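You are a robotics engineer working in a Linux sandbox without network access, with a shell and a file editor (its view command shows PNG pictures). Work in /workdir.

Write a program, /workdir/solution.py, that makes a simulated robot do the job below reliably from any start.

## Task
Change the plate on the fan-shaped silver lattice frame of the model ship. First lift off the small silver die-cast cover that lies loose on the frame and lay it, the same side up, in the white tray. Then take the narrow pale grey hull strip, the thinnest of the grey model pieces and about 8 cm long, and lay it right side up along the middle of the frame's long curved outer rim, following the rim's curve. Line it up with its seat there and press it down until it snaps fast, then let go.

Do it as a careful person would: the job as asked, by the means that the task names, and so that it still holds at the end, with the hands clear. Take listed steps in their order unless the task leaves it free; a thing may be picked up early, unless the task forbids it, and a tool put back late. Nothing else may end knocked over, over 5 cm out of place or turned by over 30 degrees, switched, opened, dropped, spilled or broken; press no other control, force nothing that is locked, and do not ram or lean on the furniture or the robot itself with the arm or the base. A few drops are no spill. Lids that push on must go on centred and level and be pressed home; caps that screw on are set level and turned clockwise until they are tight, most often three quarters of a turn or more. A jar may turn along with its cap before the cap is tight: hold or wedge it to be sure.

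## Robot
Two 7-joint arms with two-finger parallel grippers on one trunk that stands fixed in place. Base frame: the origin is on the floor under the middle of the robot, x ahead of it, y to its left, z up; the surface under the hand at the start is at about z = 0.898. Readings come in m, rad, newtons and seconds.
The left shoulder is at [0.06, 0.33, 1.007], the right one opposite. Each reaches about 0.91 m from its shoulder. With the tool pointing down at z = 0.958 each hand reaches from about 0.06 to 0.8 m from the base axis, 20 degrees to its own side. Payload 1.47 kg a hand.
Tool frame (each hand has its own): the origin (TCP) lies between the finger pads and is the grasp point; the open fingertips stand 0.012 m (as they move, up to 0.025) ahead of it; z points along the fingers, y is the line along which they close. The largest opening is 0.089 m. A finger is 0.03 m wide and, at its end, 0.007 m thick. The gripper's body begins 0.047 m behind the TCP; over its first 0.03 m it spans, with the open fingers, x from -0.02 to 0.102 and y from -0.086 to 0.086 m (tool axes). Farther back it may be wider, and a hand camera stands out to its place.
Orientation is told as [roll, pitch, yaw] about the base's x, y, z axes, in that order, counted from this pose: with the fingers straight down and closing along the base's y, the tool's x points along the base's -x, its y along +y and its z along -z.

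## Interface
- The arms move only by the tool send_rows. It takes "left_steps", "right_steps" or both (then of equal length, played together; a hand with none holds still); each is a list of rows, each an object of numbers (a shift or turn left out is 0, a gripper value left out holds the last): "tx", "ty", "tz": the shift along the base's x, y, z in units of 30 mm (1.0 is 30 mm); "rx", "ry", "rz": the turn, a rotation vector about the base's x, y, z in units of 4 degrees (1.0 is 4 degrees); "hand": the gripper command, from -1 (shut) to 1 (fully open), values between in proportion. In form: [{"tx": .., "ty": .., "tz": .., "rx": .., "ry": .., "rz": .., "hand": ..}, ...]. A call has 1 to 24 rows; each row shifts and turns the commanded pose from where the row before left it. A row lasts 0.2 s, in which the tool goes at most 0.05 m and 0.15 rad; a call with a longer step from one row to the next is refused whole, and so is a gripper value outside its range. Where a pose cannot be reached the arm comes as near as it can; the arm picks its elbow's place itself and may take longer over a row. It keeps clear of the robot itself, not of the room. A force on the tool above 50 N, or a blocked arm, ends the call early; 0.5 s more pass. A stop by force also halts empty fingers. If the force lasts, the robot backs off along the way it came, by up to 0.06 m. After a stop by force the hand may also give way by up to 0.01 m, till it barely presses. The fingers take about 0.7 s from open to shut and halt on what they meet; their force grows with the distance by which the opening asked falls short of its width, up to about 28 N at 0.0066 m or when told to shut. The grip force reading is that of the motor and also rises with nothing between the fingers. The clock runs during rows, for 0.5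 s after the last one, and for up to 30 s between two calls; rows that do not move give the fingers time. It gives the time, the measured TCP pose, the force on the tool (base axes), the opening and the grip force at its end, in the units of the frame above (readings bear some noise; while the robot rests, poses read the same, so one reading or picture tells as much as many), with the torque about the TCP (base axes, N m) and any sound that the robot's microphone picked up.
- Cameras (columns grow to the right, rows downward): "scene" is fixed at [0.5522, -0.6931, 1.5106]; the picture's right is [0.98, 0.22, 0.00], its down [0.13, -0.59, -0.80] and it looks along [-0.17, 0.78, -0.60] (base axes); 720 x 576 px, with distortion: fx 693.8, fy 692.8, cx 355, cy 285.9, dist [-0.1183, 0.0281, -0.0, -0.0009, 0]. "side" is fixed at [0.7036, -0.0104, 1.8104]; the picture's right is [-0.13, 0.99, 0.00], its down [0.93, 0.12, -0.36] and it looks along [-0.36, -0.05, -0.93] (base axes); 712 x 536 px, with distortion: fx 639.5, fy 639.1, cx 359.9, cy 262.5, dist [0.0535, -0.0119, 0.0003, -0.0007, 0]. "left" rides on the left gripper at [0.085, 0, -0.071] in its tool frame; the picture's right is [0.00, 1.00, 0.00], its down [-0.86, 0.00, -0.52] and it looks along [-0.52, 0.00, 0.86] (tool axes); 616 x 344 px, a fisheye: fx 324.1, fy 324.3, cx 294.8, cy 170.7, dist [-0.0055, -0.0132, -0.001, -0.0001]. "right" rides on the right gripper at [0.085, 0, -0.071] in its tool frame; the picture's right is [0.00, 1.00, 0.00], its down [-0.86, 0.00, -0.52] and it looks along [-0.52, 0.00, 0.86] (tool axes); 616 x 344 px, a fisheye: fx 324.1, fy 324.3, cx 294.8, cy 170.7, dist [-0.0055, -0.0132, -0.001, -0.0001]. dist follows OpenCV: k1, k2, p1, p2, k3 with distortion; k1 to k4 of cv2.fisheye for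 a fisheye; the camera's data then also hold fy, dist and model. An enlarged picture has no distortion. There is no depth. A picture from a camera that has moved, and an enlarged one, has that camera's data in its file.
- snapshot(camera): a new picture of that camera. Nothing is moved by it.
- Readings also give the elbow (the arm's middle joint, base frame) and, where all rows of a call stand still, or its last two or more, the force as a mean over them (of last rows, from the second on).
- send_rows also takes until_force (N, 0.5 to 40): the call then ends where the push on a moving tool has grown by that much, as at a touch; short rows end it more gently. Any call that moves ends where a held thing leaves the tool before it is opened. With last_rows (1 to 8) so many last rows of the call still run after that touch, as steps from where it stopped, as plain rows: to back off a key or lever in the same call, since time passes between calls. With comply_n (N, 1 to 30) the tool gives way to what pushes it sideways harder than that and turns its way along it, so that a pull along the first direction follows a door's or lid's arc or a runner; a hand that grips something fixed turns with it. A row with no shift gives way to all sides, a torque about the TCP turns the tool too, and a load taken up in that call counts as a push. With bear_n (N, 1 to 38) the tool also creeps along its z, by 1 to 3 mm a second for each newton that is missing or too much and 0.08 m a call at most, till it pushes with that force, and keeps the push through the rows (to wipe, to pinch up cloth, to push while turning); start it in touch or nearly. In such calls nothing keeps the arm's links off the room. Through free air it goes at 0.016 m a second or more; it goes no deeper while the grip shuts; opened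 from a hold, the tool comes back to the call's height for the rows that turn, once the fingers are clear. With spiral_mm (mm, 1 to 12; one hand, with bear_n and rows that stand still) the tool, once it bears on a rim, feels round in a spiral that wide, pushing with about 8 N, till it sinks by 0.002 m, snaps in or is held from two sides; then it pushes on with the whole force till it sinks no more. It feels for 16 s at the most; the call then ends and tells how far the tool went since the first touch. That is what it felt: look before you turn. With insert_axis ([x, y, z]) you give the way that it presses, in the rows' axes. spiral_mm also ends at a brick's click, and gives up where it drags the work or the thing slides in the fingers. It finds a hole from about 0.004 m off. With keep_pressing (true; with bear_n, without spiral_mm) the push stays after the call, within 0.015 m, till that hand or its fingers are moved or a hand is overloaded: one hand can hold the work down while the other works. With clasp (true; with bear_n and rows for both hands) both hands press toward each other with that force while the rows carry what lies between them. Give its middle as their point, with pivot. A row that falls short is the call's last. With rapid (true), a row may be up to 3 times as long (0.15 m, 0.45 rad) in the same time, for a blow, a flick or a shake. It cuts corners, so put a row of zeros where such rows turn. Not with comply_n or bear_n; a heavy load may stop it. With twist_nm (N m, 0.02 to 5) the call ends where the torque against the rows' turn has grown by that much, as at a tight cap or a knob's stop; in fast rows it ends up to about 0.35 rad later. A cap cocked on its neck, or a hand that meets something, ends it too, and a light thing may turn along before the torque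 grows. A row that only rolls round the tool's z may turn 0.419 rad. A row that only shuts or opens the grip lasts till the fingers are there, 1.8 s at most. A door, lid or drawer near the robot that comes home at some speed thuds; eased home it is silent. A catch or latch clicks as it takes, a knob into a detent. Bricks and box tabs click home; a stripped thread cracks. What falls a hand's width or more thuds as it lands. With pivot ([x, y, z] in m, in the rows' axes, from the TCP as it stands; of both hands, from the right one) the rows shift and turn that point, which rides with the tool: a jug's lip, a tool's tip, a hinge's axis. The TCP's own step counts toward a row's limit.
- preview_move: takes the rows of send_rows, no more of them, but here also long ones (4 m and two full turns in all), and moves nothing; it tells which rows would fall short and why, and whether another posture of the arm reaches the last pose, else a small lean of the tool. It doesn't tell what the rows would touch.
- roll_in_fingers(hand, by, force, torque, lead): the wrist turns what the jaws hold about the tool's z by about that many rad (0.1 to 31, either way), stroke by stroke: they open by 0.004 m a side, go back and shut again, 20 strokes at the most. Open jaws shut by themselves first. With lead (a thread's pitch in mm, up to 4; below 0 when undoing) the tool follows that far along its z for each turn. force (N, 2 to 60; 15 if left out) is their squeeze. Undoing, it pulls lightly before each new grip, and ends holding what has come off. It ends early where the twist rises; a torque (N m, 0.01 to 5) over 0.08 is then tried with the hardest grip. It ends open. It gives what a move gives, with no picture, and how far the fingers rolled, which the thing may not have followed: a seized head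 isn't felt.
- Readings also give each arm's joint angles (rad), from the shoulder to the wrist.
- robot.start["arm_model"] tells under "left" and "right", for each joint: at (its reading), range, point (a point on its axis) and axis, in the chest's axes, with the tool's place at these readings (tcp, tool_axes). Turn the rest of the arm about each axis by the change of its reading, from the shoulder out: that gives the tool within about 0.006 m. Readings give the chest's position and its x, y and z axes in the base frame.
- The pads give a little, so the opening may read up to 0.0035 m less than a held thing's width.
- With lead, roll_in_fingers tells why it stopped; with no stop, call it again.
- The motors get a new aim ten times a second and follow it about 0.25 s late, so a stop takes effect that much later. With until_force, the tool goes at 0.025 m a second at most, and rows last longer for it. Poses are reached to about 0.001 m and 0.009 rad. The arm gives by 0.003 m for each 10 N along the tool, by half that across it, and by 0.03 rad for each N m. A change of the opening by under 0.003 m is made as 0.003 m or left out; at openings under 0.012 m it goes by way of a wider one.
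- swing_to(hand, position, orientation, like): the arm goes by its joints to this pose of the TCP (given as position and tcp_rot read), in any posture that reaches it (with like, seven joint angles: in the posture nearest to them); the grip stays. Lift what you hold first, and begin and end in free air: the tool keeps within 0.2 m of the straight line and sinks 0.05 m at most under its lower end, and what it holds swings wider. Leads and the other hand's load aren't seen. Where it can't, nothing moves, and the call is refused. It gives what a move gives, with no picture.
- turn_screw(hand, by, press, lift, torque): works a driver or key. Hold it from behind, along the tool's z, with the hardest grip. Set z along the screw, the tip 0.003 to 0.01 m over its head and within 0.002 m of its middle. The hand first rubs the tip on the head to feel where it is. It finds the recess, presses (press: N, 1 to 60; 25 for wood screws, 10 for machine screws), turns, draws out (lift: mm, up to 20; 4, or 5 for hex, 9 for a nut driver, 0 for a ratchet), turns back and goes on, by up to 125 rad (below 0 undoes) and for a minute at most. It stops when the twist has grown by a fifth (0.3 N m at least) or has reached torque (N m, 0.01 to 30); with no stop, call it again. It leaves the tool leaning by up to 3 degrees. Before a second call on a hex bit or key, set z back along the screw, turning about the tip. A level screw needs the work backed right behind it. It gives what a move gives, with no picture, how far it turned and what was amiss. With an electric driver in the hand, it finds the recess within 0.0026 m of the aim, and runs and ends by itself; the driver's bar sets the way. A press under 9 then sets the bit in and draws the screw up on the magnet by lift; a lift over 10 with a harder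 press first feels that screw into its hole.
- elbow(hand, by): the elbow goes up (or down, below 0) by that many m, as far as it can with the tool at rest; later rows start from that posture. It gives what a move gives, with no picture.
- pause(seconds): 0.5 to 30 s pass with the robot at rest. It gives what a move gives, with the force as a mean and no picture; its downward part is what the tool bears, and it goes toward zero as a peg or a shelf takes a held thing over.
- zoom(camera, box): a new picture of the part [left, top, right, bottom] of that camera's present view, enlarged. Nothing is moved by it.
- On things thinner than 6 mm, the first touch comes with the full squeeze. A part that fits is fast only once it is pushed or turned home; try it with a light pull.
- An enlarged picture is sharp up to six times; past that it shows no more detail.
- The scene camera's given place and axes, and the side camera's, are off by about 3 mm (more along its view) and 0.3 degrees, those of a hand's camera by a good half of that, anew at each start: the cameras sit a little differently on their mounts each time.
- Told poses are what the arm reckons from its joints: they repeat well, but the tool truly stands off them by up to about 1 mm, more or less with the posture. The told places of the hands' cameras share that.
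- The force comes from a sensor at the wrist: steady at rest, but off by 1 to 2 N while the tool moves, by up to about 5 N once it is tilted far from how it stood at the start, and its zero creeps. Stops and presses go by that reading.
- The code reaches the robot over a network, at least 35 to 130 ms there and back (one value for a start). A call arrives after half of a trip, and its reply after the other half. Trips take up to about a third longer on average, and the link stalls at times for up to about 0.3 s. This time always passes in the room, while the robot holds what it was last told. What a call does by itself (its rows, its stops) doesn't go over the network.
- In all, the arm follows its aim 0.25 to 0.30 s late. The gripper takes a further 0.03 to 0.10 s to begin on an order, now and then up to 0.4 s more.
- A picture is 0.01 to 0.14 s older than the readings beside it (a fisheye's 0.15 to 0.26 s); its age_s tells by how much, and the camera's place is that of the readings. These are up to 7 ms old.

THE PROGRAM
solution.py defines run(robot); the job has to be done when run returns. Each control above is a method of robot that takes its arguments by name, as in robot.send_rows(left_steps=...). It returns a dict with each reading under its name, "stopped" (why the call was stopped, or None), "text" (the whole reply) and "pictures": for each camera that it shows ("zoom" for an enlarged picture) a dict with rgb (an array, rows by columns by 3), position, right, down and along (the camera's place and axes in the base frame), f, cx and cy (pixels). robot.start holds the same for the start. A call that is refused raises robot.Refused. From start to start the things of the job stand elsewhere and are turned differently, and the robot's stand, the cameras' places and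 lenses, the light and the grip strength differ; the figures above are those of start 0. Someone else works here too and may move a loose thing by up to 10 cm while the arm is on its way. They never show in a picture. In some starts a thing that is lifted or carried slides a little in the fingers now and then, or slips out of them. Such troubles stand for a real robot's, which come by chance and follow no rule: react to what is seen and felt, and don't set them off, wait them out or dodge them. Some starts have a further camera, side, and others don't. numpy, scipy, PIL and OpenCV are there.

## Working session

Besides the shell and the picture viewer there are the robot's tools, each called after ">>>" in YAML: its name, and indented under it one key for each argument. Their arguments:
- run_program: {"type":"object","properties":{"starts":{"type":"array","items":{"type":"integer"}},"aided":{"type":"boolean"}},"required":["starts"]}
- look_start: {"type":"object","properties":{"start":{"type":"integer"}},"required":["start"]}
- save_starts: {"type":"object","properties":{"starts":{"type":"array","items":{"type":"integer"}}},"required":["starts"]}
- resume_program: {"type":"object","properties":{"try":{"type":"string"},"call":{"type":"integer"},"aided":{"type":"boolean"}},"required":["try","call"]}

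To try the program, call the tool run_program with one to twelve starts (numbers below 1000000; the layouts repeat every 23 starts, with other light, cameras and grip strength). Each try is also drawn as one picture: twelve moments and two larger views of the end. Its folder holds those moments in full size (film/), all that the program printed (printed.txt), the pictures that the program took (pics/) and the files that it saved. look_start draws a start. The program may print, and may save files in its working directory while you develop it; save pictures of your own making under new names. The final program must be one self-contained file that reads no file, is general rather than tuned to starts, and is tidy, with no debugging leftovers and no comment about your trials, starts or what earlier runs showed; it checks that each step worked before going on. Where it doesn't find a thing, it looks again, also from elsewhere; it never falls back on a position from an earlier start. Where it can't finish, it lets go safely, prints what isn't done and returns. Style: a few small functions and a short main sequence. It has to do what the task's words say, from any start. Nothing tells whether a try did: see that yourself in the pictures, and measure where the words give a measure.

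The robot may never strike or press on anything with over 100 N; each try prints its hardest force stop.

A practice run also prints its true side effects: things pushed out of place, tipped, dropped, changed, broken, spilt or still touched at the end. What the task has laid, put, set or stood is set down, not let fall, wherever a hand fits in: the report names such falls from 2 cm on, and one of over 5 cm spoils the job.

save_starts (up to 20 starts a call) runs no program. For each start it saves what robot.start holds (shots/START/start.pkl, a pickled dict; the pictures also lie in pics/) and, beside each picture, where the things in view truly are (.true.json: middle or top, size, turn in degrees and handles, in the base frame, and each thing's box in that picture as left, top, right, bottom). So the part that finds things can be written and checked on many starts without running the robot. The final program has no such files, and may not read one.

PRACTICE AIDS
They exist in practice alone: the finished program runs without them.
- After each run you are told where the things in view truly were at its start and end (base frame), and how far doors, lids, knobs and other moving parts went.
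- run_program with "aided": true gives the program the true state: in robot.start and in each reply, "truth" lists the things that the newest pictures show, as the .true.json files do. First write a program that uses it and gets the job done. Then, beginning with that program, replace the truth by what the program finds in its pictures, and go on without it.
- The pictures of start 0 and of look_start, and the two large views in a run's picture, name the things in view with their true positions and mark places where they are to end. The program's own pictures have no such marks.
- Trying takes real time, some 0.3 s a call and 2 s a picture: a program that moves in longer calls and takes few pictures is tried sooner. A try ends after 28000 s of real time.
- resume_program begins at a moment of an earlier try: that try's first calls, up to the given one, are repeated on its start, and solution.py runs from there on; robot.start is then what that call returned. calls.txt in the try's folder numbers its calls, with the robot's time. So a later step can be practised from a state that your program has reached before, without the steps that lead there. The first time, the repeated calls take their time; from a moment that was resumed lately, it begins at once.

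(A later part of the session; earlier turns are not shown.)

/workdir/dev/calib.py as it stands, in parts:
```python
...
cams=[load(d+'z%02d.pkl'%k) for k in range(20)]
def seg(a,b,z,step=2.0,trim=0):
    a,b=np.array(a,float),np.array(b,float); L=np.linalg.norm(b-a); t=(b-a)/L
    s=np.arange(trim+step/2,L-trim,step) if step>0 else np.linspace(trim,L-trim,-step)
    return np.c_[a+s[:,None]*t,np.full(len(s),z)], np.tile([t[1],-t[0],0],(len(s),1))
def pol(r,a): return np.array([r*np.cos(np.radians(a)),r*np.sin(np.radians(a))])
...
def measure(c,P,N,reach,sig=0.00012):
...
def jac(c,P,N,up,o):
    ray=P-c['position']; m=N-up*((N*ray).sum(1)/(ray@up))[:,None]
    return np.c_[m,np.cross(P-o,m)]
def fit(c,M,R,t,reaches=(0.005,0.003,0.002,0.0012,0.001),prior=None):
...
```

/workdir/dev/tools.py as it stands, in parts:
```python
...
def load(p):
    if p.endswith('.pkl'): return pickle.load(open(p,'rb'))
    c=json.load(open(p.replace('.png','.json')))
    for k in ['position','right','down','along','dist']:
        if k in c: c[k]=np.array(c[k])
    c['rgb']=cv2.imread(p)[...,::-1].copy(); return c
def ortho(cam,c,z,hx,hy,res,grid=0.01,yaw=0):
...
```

View /workdir/m0.png

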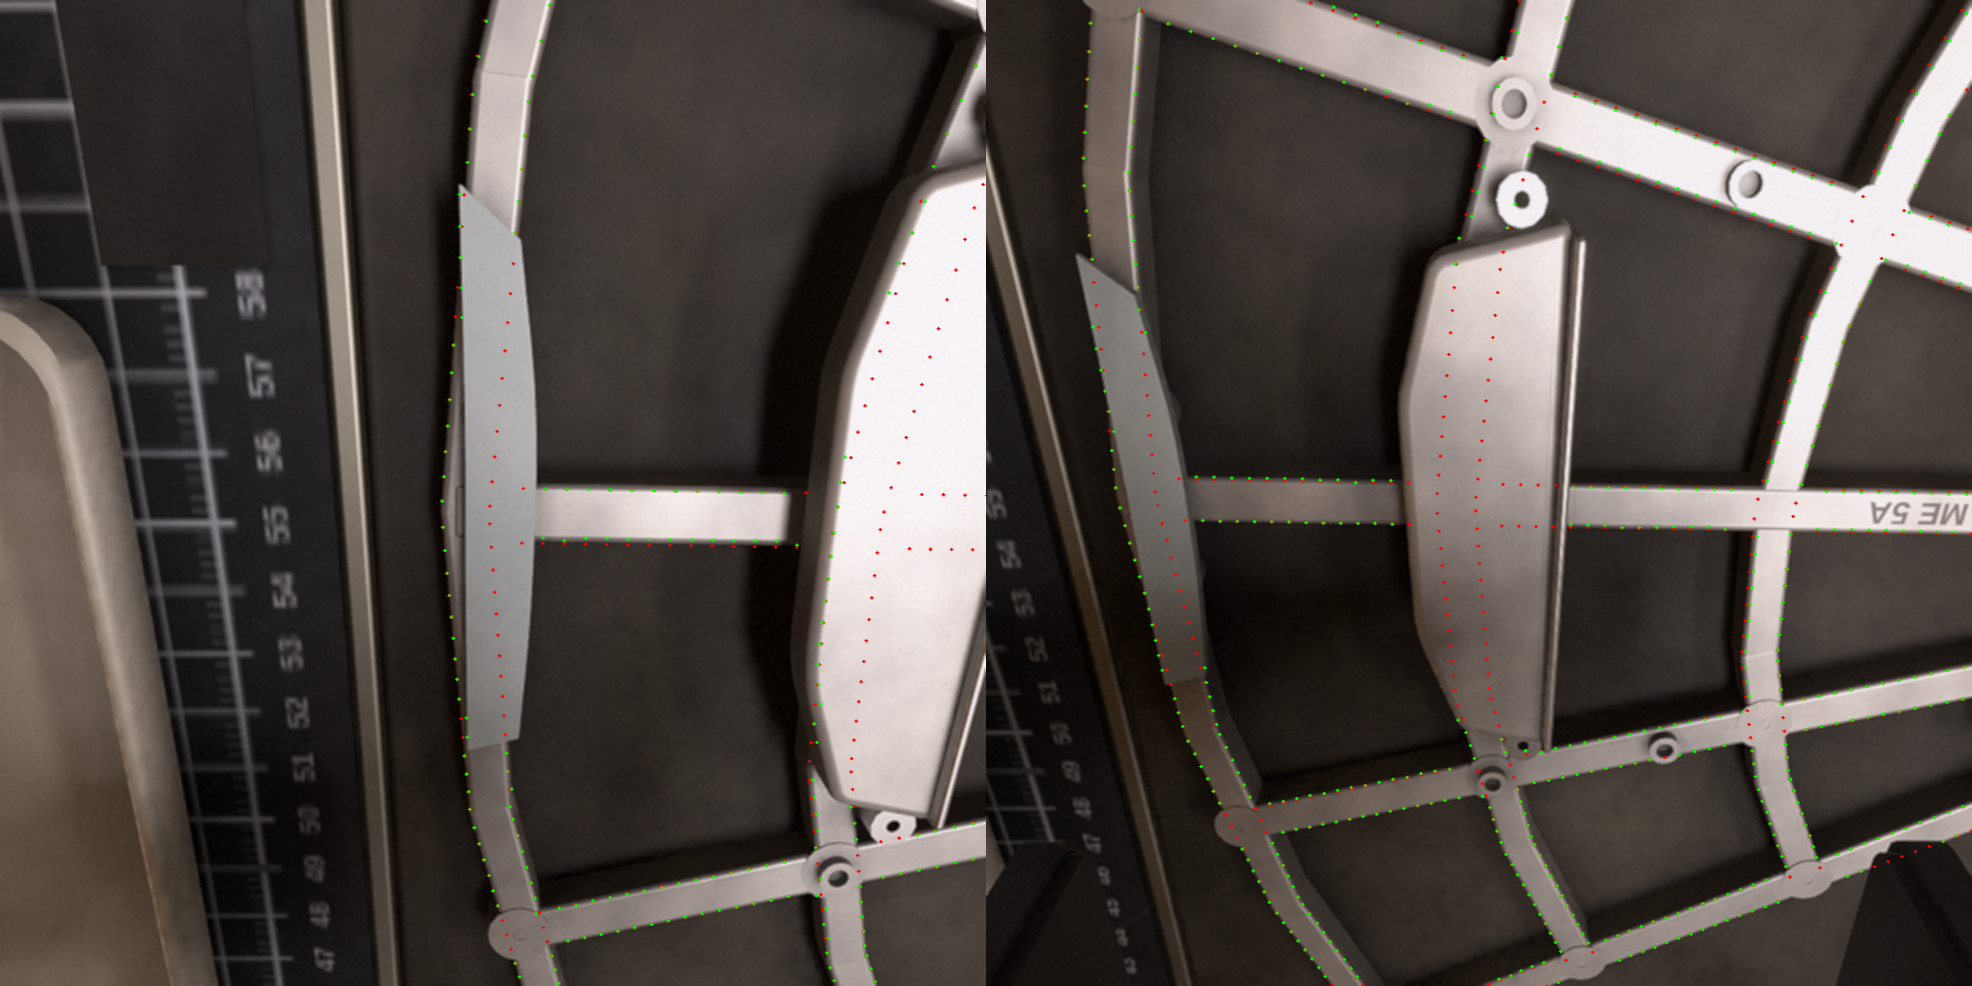

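```bash
cd /workdir/dev; cat > calib2.py <<'E'
from calib import *
def frame_model2(q):
    r=q[:4]; ws=q[4:7]; wa=q[7:11]; za=q[11]
    P,N=[],[]
    for a in (-30,-15,0,15,30):
        for i in range(3):
            p,n=seg(pol(r[i],a),pol(r[i+1],a),0,-14,8)
            for s in (1,-1): P.append(p+s*n*ws[abs(a)//15]/2); N.append(s*n)
    for i in range(4):
        for a in range(-30,30,10):
            p,n=seg(pol(r[i],a),pol(r[i],a+10),za,-(6+3*i),1.5)
            for s in (1,-1): P.append(p+s*n*wa[i]/2); N.append(s*n)
    P=np.vstack(P); P[:,0]-=r[3]
    return P/1000,np.vstack(N)
def biased(M,c,R,t,b):
    P=M[0]@R.T+t; N=M[1]@R.T; ray=P-c['position']; tan=(N*ray).sum(1)/-ray[:,2]
    return M[0]-M[1]*(b/1000/(1+np.exp(tan/0.08)))[:,None],M[1]
if __name__=='__main__':
    q0,poses=pickle.load(open('cal.pkl','rb'))
    q=np.r_[q0[:4],7,7,8,6.6,6.6,6.6,6.6,-0.3,0.2]; n=len(q)
    for outer in range(6):
        M0=frame_model2(q)
        x=M0[0][:,0]*1000; y=M0[0][:,1]*1000
        use=~((np.abs(y)<52)&(x>-70)&(x<-36))&~((np.abs(y)<42)&(x>-12))
        H=np.zeros((n,n)); b=np.zeros(n)
        for k,c in enumerate(cams[:19]):
            def mk(qq): 
                m=biased(frame_model2(qq),c,*poses[k],qq[-1]); return m[0][use],m[1][use]
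            M=mk(q)
            R,t,res,ok=fit(c,M,*poses[k],reaches=(0.0015,0.001))
            poses[k]=(R,t); M=mk(q)
            inl=ok&(np.abs(res)<0.0004)
            if outer==5: print(k,np.round(t*1000,2),np.round(Rot.from_matrix(R).as_rotvec()*57.3,2),inl.sum(),ok.sum(),'rms %.3f'%(1000*res[inl].std()))
            P=M[0]@R.T+t; N=M[1]@R.T; J=jac(c,P,N,R[:,2],t)
            D=np.stack([(J[:,:3]*((mk(q+np.eye(n)[j]*0.01)[0]-M[0])@R.T/0.01)).sum(1) for j in range(n)],1)
            Ji,Di,ri=J[inl],D[inl],res[inl]
            Dp=Di-Ji@np.linalg.lstsq(Ji,Di,rcond=None)[0]
            H+=Dp.T@Dp; b+=Dp.T@ri
        H[3,3]+=1e3
        q=q+np.linalg.solve(H,b)
    print(np.round(q,2).tolist())
    def res(x):
        out=[]
        for k,c in enumerate(cams[:19]):
            A=np.c_[c['right'],c['down'],c['along']]; R,t=poses[k]
            tc=A.T@(t-c['position'])*(1+x[12]); Rc=A.T@R
            At=A@Rot.from_rotvec(x[3:6]).as_matrix()
            tw=c['position']+A@x[:3]+At@tc; Rw=At@Rc
            out.append(np.r_[(tw-x[6:9])*1000,(Rot.from_matrix(Rw)*Rot.from_rotvec(x[9:12]).inv()).as_rotvec()*100])
        return np.concatenate(out)
    s=least_squares(res,np.r_[np.zeros(6),poses[0][1],0,0,0,0],loss='soft_l1',f_scale=0.3)
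    print(np.round(s.x,4).tolist()); print(np.round(res(s.x).reshape(-1,6),2))
    pickle.dump((q,poses,s.x),open('cal2.pkl','wb'))
E
python3 calib2.py
```

```text
0 [ 509.88 -102.63  910.95] [ 0.03  0.18 -0.92] 707 731 rms 0.144
1 [ 511.73 -102.85  910.42] [-0.15  1.43 -1.08] 36 44 rms 0.046
2 [ 510.81 -102.73  910.73] [-0.72  1.34 -1.17] 47 53 rms 0.073
3 [ 510.64 -103.11  910.59] [ 0.14  0.55 -0.98] 292 325 rms 0.177
4 [ 511.57 -105.93  911.2 ] [ 0.02  0.09 -1.06] 689 707 rms 0.165
5 [ 512.25 -105.62  911.73] [-0.04  0.17 -0.9 ] 128 140 rms 0.107
6 [ 512.3  -105.38  911.65] [-0.51  0.06 -0.79] 90 101 rms 0.078
7 [ 511.96 -105.87  911.28] [-0.05  0.21 -0.91] 342 420 rms 0.134
8 [ 514.28 -104.21  911.89] [ 0.04 -0.03 -1.05] 710 726 rms 0.122
9 [ 515.16 -104.41  911.96] [-0.08 -0.   -0.92] 157 192 rms 0.137
10 [ 514.67 -104.51  912.04] [ 0.19 -0.52 -1.07] 147 172 rms 0.136
11 [ 515.16 -103.78  911.42] [ 0.13 -0.15 -0.94] 477 511 rms 0.139
12 [ 512.76 -101.22  911.  ] [ 0.06  0.14 -1.1 ] 681 709 rms 0.177
13 [ 513.27 -102.11  911.  ] [-0.07  0.14 -1.05] 124 134 rms 0.073
14 [ 513.18 -102.22  910.8 ] [ 0.14  0.27 -1.14] 93 102 rms 0.065
15 [ 513.15 -101.96  910.49] [ 0.18  0.27 -1.08] 348 420 rms 0.137
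16 [ 513.75 -106.32  910.46] [-0.04  0.08 -0.88] 284 304 rms 0.126
17 [ 509.64 -104.45  910.28] [-0.04  0.17 -0.88] 433 442 rms 0.128
18 [ 513.23 -106.31  910.58] [-0.02  0.05 -0.98] 434 484 rms 0.141
[114.37, 169.14, 223.97, 278.8, 7.42, 7.5, 7.67, 6.43, 6.53, 6.79, 6.92, -0.26, 0.11]
[-0.0006, -0.0001, 0.0025, -0.0034, -0.0005, 0.002, 0.5128, -0.1037, 0.9085, 0.0003, 0.0031, -0.0192, 0.0042]
[[-0.27  0.34 -0.15  0.08 -0.33  0.12]
 [ 0.91  0.17 -0.42 -0.21  1.85 -0.15]
 [-0.13  0.4  -0.38 -1.2   1.71 -0.31]
 [-0.   -0.1  -0.25  0.28  0.31  0.02]
 [-0.22 -0.12 -0.28  0.35 -0.1  -0.13]
 [ 0.18  0.06  0.86  0.23  0.04  0.17]
 [ 0.12  0.16  0.54 -0.58 -0.14  0.35]
 [ 0.06 -0.33  0.19  0.23  0.12  0.13]
 [-0.36 -0.05  0.16 -0.04 -0.04 -0.11]
 [ 0.47  0.    1.08 -0.24  0.02  0.12]
 [ 0.1  -0.21  0.88  0.22 -0.88 -0.14]
 [ 0.74  0.46  0.16  0.13 -0.24  0.09]
 [-0.2   0.1  -0.32 -0.27 -0.14 -0.18]
 [-0.19 -0.32  0.16 -0.48 -0.13 -0.1 ]
 [-0.16 -0.31 -0.31 -0.12  0.09 -0.27]
 [-0.01 -0.23 -0.51 -0.06  0.1  -0.15]
 [ 0.1  -0.04 -0.07  0.11  0.14  0.25]
 [-0.01  0.14  0.13  0.21 -0.22  0.25]
 [-0.12  0.01 -0.05  0.14  0.09  0.07]]
```

```bash
cd /workdir; cat > t.py <<'E'
import sys; sys.path.insert(0,'dev')
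from calib2 import *
q,poses,x=pickle.load(open('dev/cal2.pkl','rb'))
def corr(c):
    c=dict(c); A=np.c_[c['right'],c['down'],c['along']]
    At=A@Rot.from_rotvec(x[3:6]).as_matrix(); c['position']=c['position']+A@x[:3]
    c['right'],c['down'],c['along']=At.T; return c
d='runs/002_start0/my_'
a=[ortho(corr(load(d+n+'.pkl')),(0.349,0.148),0.9015,0.010,0.05,0.00006,0.005) for n in ['strip1','strip4']]
for k in (2,6,10,14):
    a.append(ortho(corr(cams[k]),x[6:8],0.9110,0.010,0.05,0.00006,0.005,yaw=x[11]))
cv2.imwrite('m0.png',np.vstack(a[:4]))
a=[ortho(corr(cams[k]),x[6:8]+[-0.058,0.0011],0.9175,0.022,0.06,0.00012,0.005,yaw=x[11]) for k in (3,7,11,15)]
cv2.imwrite('m1.png',np.vstack([np.hstack(a[:2]),np.hstack(a[2:])]))
E
python3 t.py
```

```text
(no output)
```

View /workdir/m0.png

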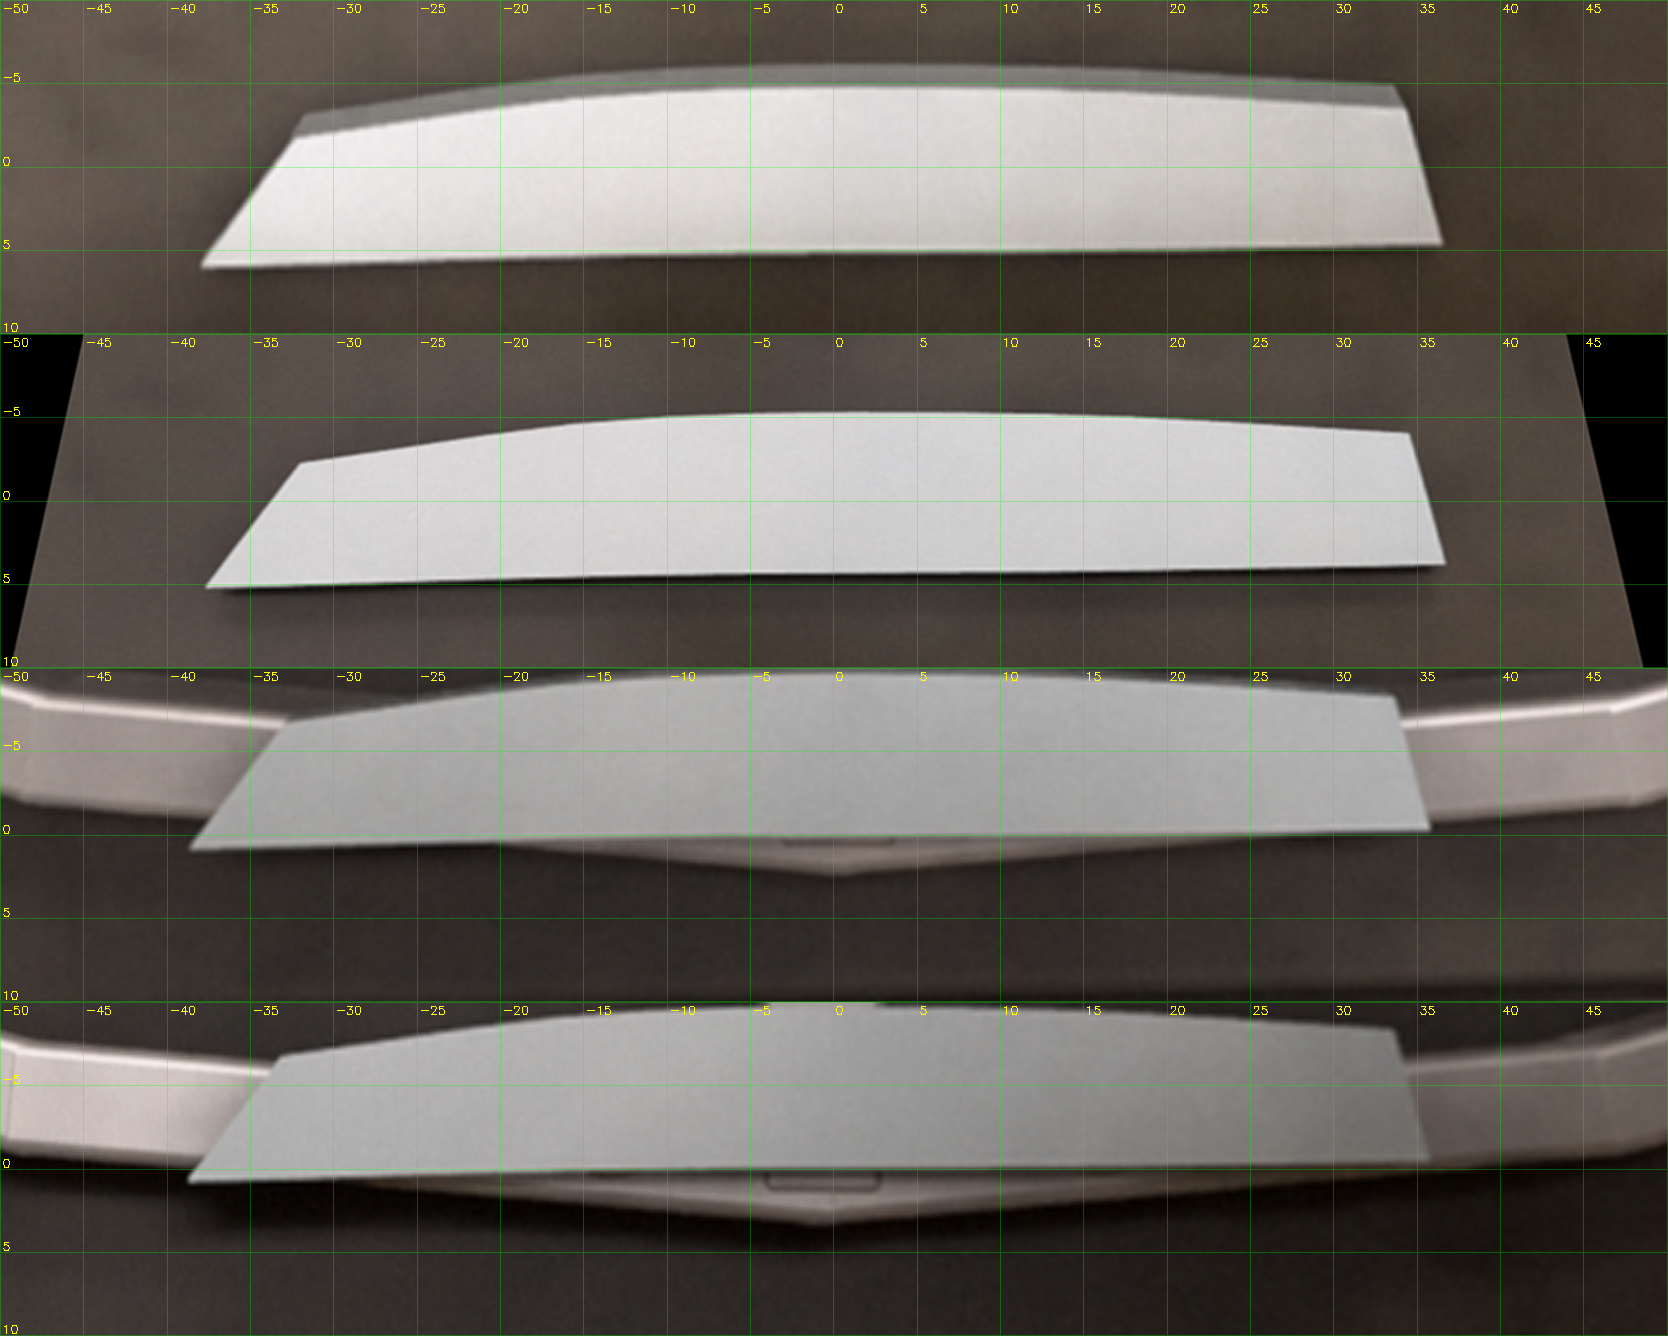

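View /workdir/m1.png

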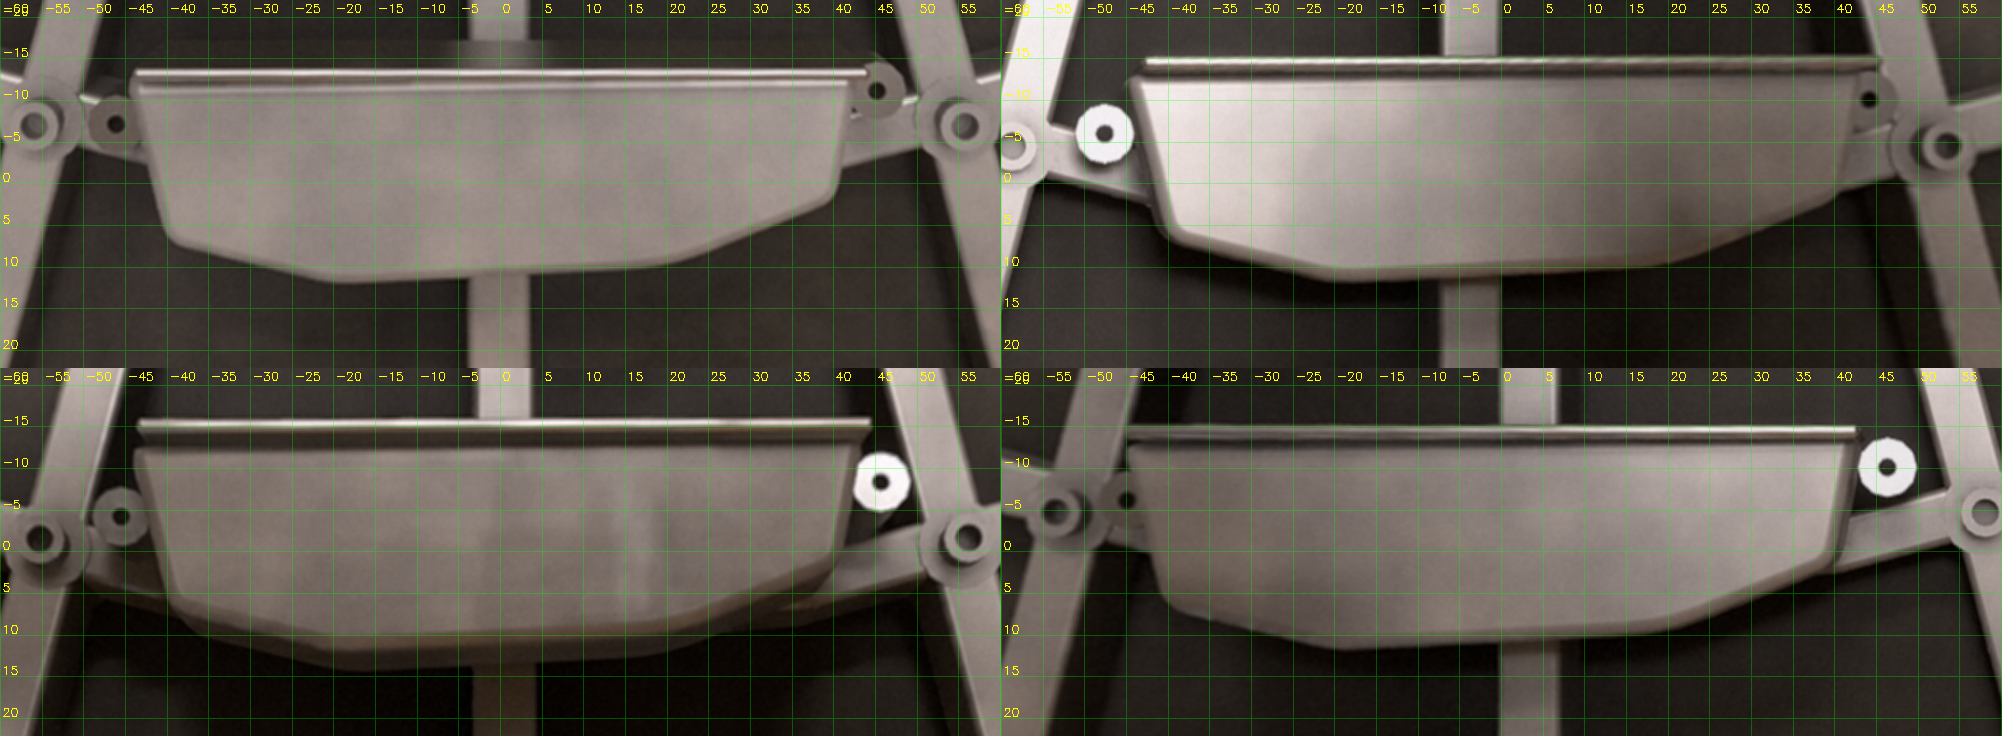

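```bash
cd /workdir; cat > t.py <<'E'
import sys; sys.path.insert(0,'dev')
from calib2 import *
for s in range(12):
    d=pickle.load(open(f'shots/{s}/start.pkl','rb'))
    c=d['pictures']['left']; r=d['pictures']['right']
    print(s,c['rgb'].shape,c['f'],c['cx'],c['cy'],c.get('model'),np.round(c['position']-d['left_position'],4),c['along'],'|',r['f'],np.round(r['position']-d['right_position'],4),d['pictures']['scene']['f'],d['pictures']['scene']['rgb'].shape, d['pictures']['scene'].get('model'))
q,poses,x=pickle.load(open('dev/cal2.pkl','rb'))
def corr(c):
    c=dict(c); A=np.c_[c['right'],c['down'],c['along']]
    At=A@Rot.from_rotvec(x[3:6]).as_matrix(); c['position']=c['position']+A@x[:3]
    c['right'],c['down'],c['along']=At.T; return c
c=corr(load('runs/002_start0/my_strip4.pkl'))
o=np.array([0.349,0.148,0.9015])
def probe(p,n):
    P=o+np.array([[p[0],p[1],0]])/1000; N=np.array([[n[0],n[1],0.]])
    off,ok=measure(c,P,N,0.0015); return np.round((P+off[:,None]*N-o)[0,:2]*1000,2).tolist()
print([probe((-4.5 if y>-22 else -3,y),(-1,0)) for y in (-31,-27,-22,-17,-12,-6,0,6,12,18,24,29,33.5)])
print([probe((4.5,y),(1,0)) for y in (-36,-28,-20,-10,0,10,20,28,35.5)])
print([probe((xx,-32-(xx+2.25)*0.765),(0,-1)) for xx in (-1.5,0,2,4)])
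print([probe((xx,35.6),(0,1)) for xx in (-3.3,-1,1,3)])
E
python3 t.py; grep -n "short\|fall" runs/011_start0/calls.txt | head
```

```text
0 (344, 616, 3) 324.1 294.8 170.7 fisheye [-0.0853 -0.0015  0.0712] [ 0.5164  0.0013 -0.8563] | 324.1 [-0.0836  0.0019  0.0708] 693.8 (576, 720, 3) radial
1 (344, 616, 3) 324.1 294.8 170.7 fisheye [-0.0852  0.0009  0.0713] [ 5.17e-01  1.00e-04 -8.56e-01] | 324.1 [-0.086  -0.0014  0.0707] 625.8 (576, 720, 3) radial
2 (344, 616, 3) 324.1 294.8 170.7 fisheye [-0.0842 -0.0007  0.0712] [ 0.5168  0.0017 -0.8561] | 324.1 [-0.0855  0.0017  0.0707] 657.9 (576, 720, 3) radial
3 (344, 616, 3) 324.1 294.8 170.7 fisheye [-0.085   0.0009  0.0711] [ 0.5152 -0.0013 -0.8571] | 324.1 [-0.086  -0.001   0.0707] 675.1 (576, 720, 3) radial
4 (344, 616, 3) 324.1 294.8 170.7 fisheye [-0.0842  0.0001  0.0713] [ 5.191e-01 -6.000e-04 -8.547e-01] | 324.1 [-0.0863  0.0012  0.0705] 679.5 (576, 720, 3) radial
5 (344, 616, 3) 324.1 294.8 170.7 fisheye [-0.084   0.0008  0.0712] [ 5.17e-01 -5.00e-04 -8.56e-01] | 324.1 [-0.0869  0.0007  0.0706] 634.2 (576, 720, 3) radial
6 (344, 616, 3) 324.1 294.8 170.7 fisheye [-0.084  -0.0006  0.0712] [ 5.168e-01 -2.000e-04 -8.562e-01] | 324.1 [-0.0861  0.0017  0.0703] 693.8 (576, 720, 3) radial
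7 (344, 616, 3) 324.1 294.8 170.7 fisheye [-0.0851 -0.0018  0.0712] [ 5.167e-01  8.000e-04 -8.562e-01] | 324.1 [-0.0836  0.0016  0.0705] 522.6 (576, 720, 3) radial
8 (344, 616, 3) 324.1 294.8 170.7 fisheye [-0.0857  0.0002  0.0711] [ 0.5179  0.     -0.8555] | 324.1 [-0.0842 -0.0016  0.071 ] 693.8 (576, 720, 3) radial
9 (344, 616, 3) 324.1 294.8 170.7 fisheye [-0.0844 -0.0008  0.0712] [ 5.143e-01 -8.000e-04 -8.577e-01] | 324.1 [-0.0849  0.0015  0.0706] 693.8 (576, 720, 3) radial
10 (344, 616, 3) 324.1 294.8 170.7 fisheye [-0.0846 -0.0008  0.0709] [ 0.5167 -0.0015 -0.8562] | 324.1 [-0.0843  0.0017  0.0707] 693.8 (576, 720, 3) radial
11 (344, 616, 3) 324.1 294.8 170.7 fisheye [-0.0845  0.0008  0.0711] [ 0.5153  0.0009 -0.857 ] | 324.1 [-0.087  -0.0006  0.0707] 660.6 (576, 720, 3) radial
[[-2.44, -31.0], [-3.03, -27.0], [-3.79, -22.0], [-4.46, -17.0], [-4.92, -12.0], [-5.22, -6.0], [-5.33, 0.0], [-5.33, 6.0], [-5.25, 12.0], [-5.06, 18.0], [-4.73, 24.0], [-4.4, 29.0], [-4.14, 33.5]]
[[5.19, -36.0], [4.95, -28.0], [4.7, -20.0], [4.46, -10.0], [4.34, 0.0], [4.27, 10.0], [4.15, 20.0], [4.0, 28.0], [3.83, 35.5]]
[[-1.5, -32.63], [0.0, -33.79], [2.0, -35.32], [4.0, -36.85]]
[[-3.3, 34.76], [-1.0, 35.4], [1.0, 35.96], [3.0, 36.52]]
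```

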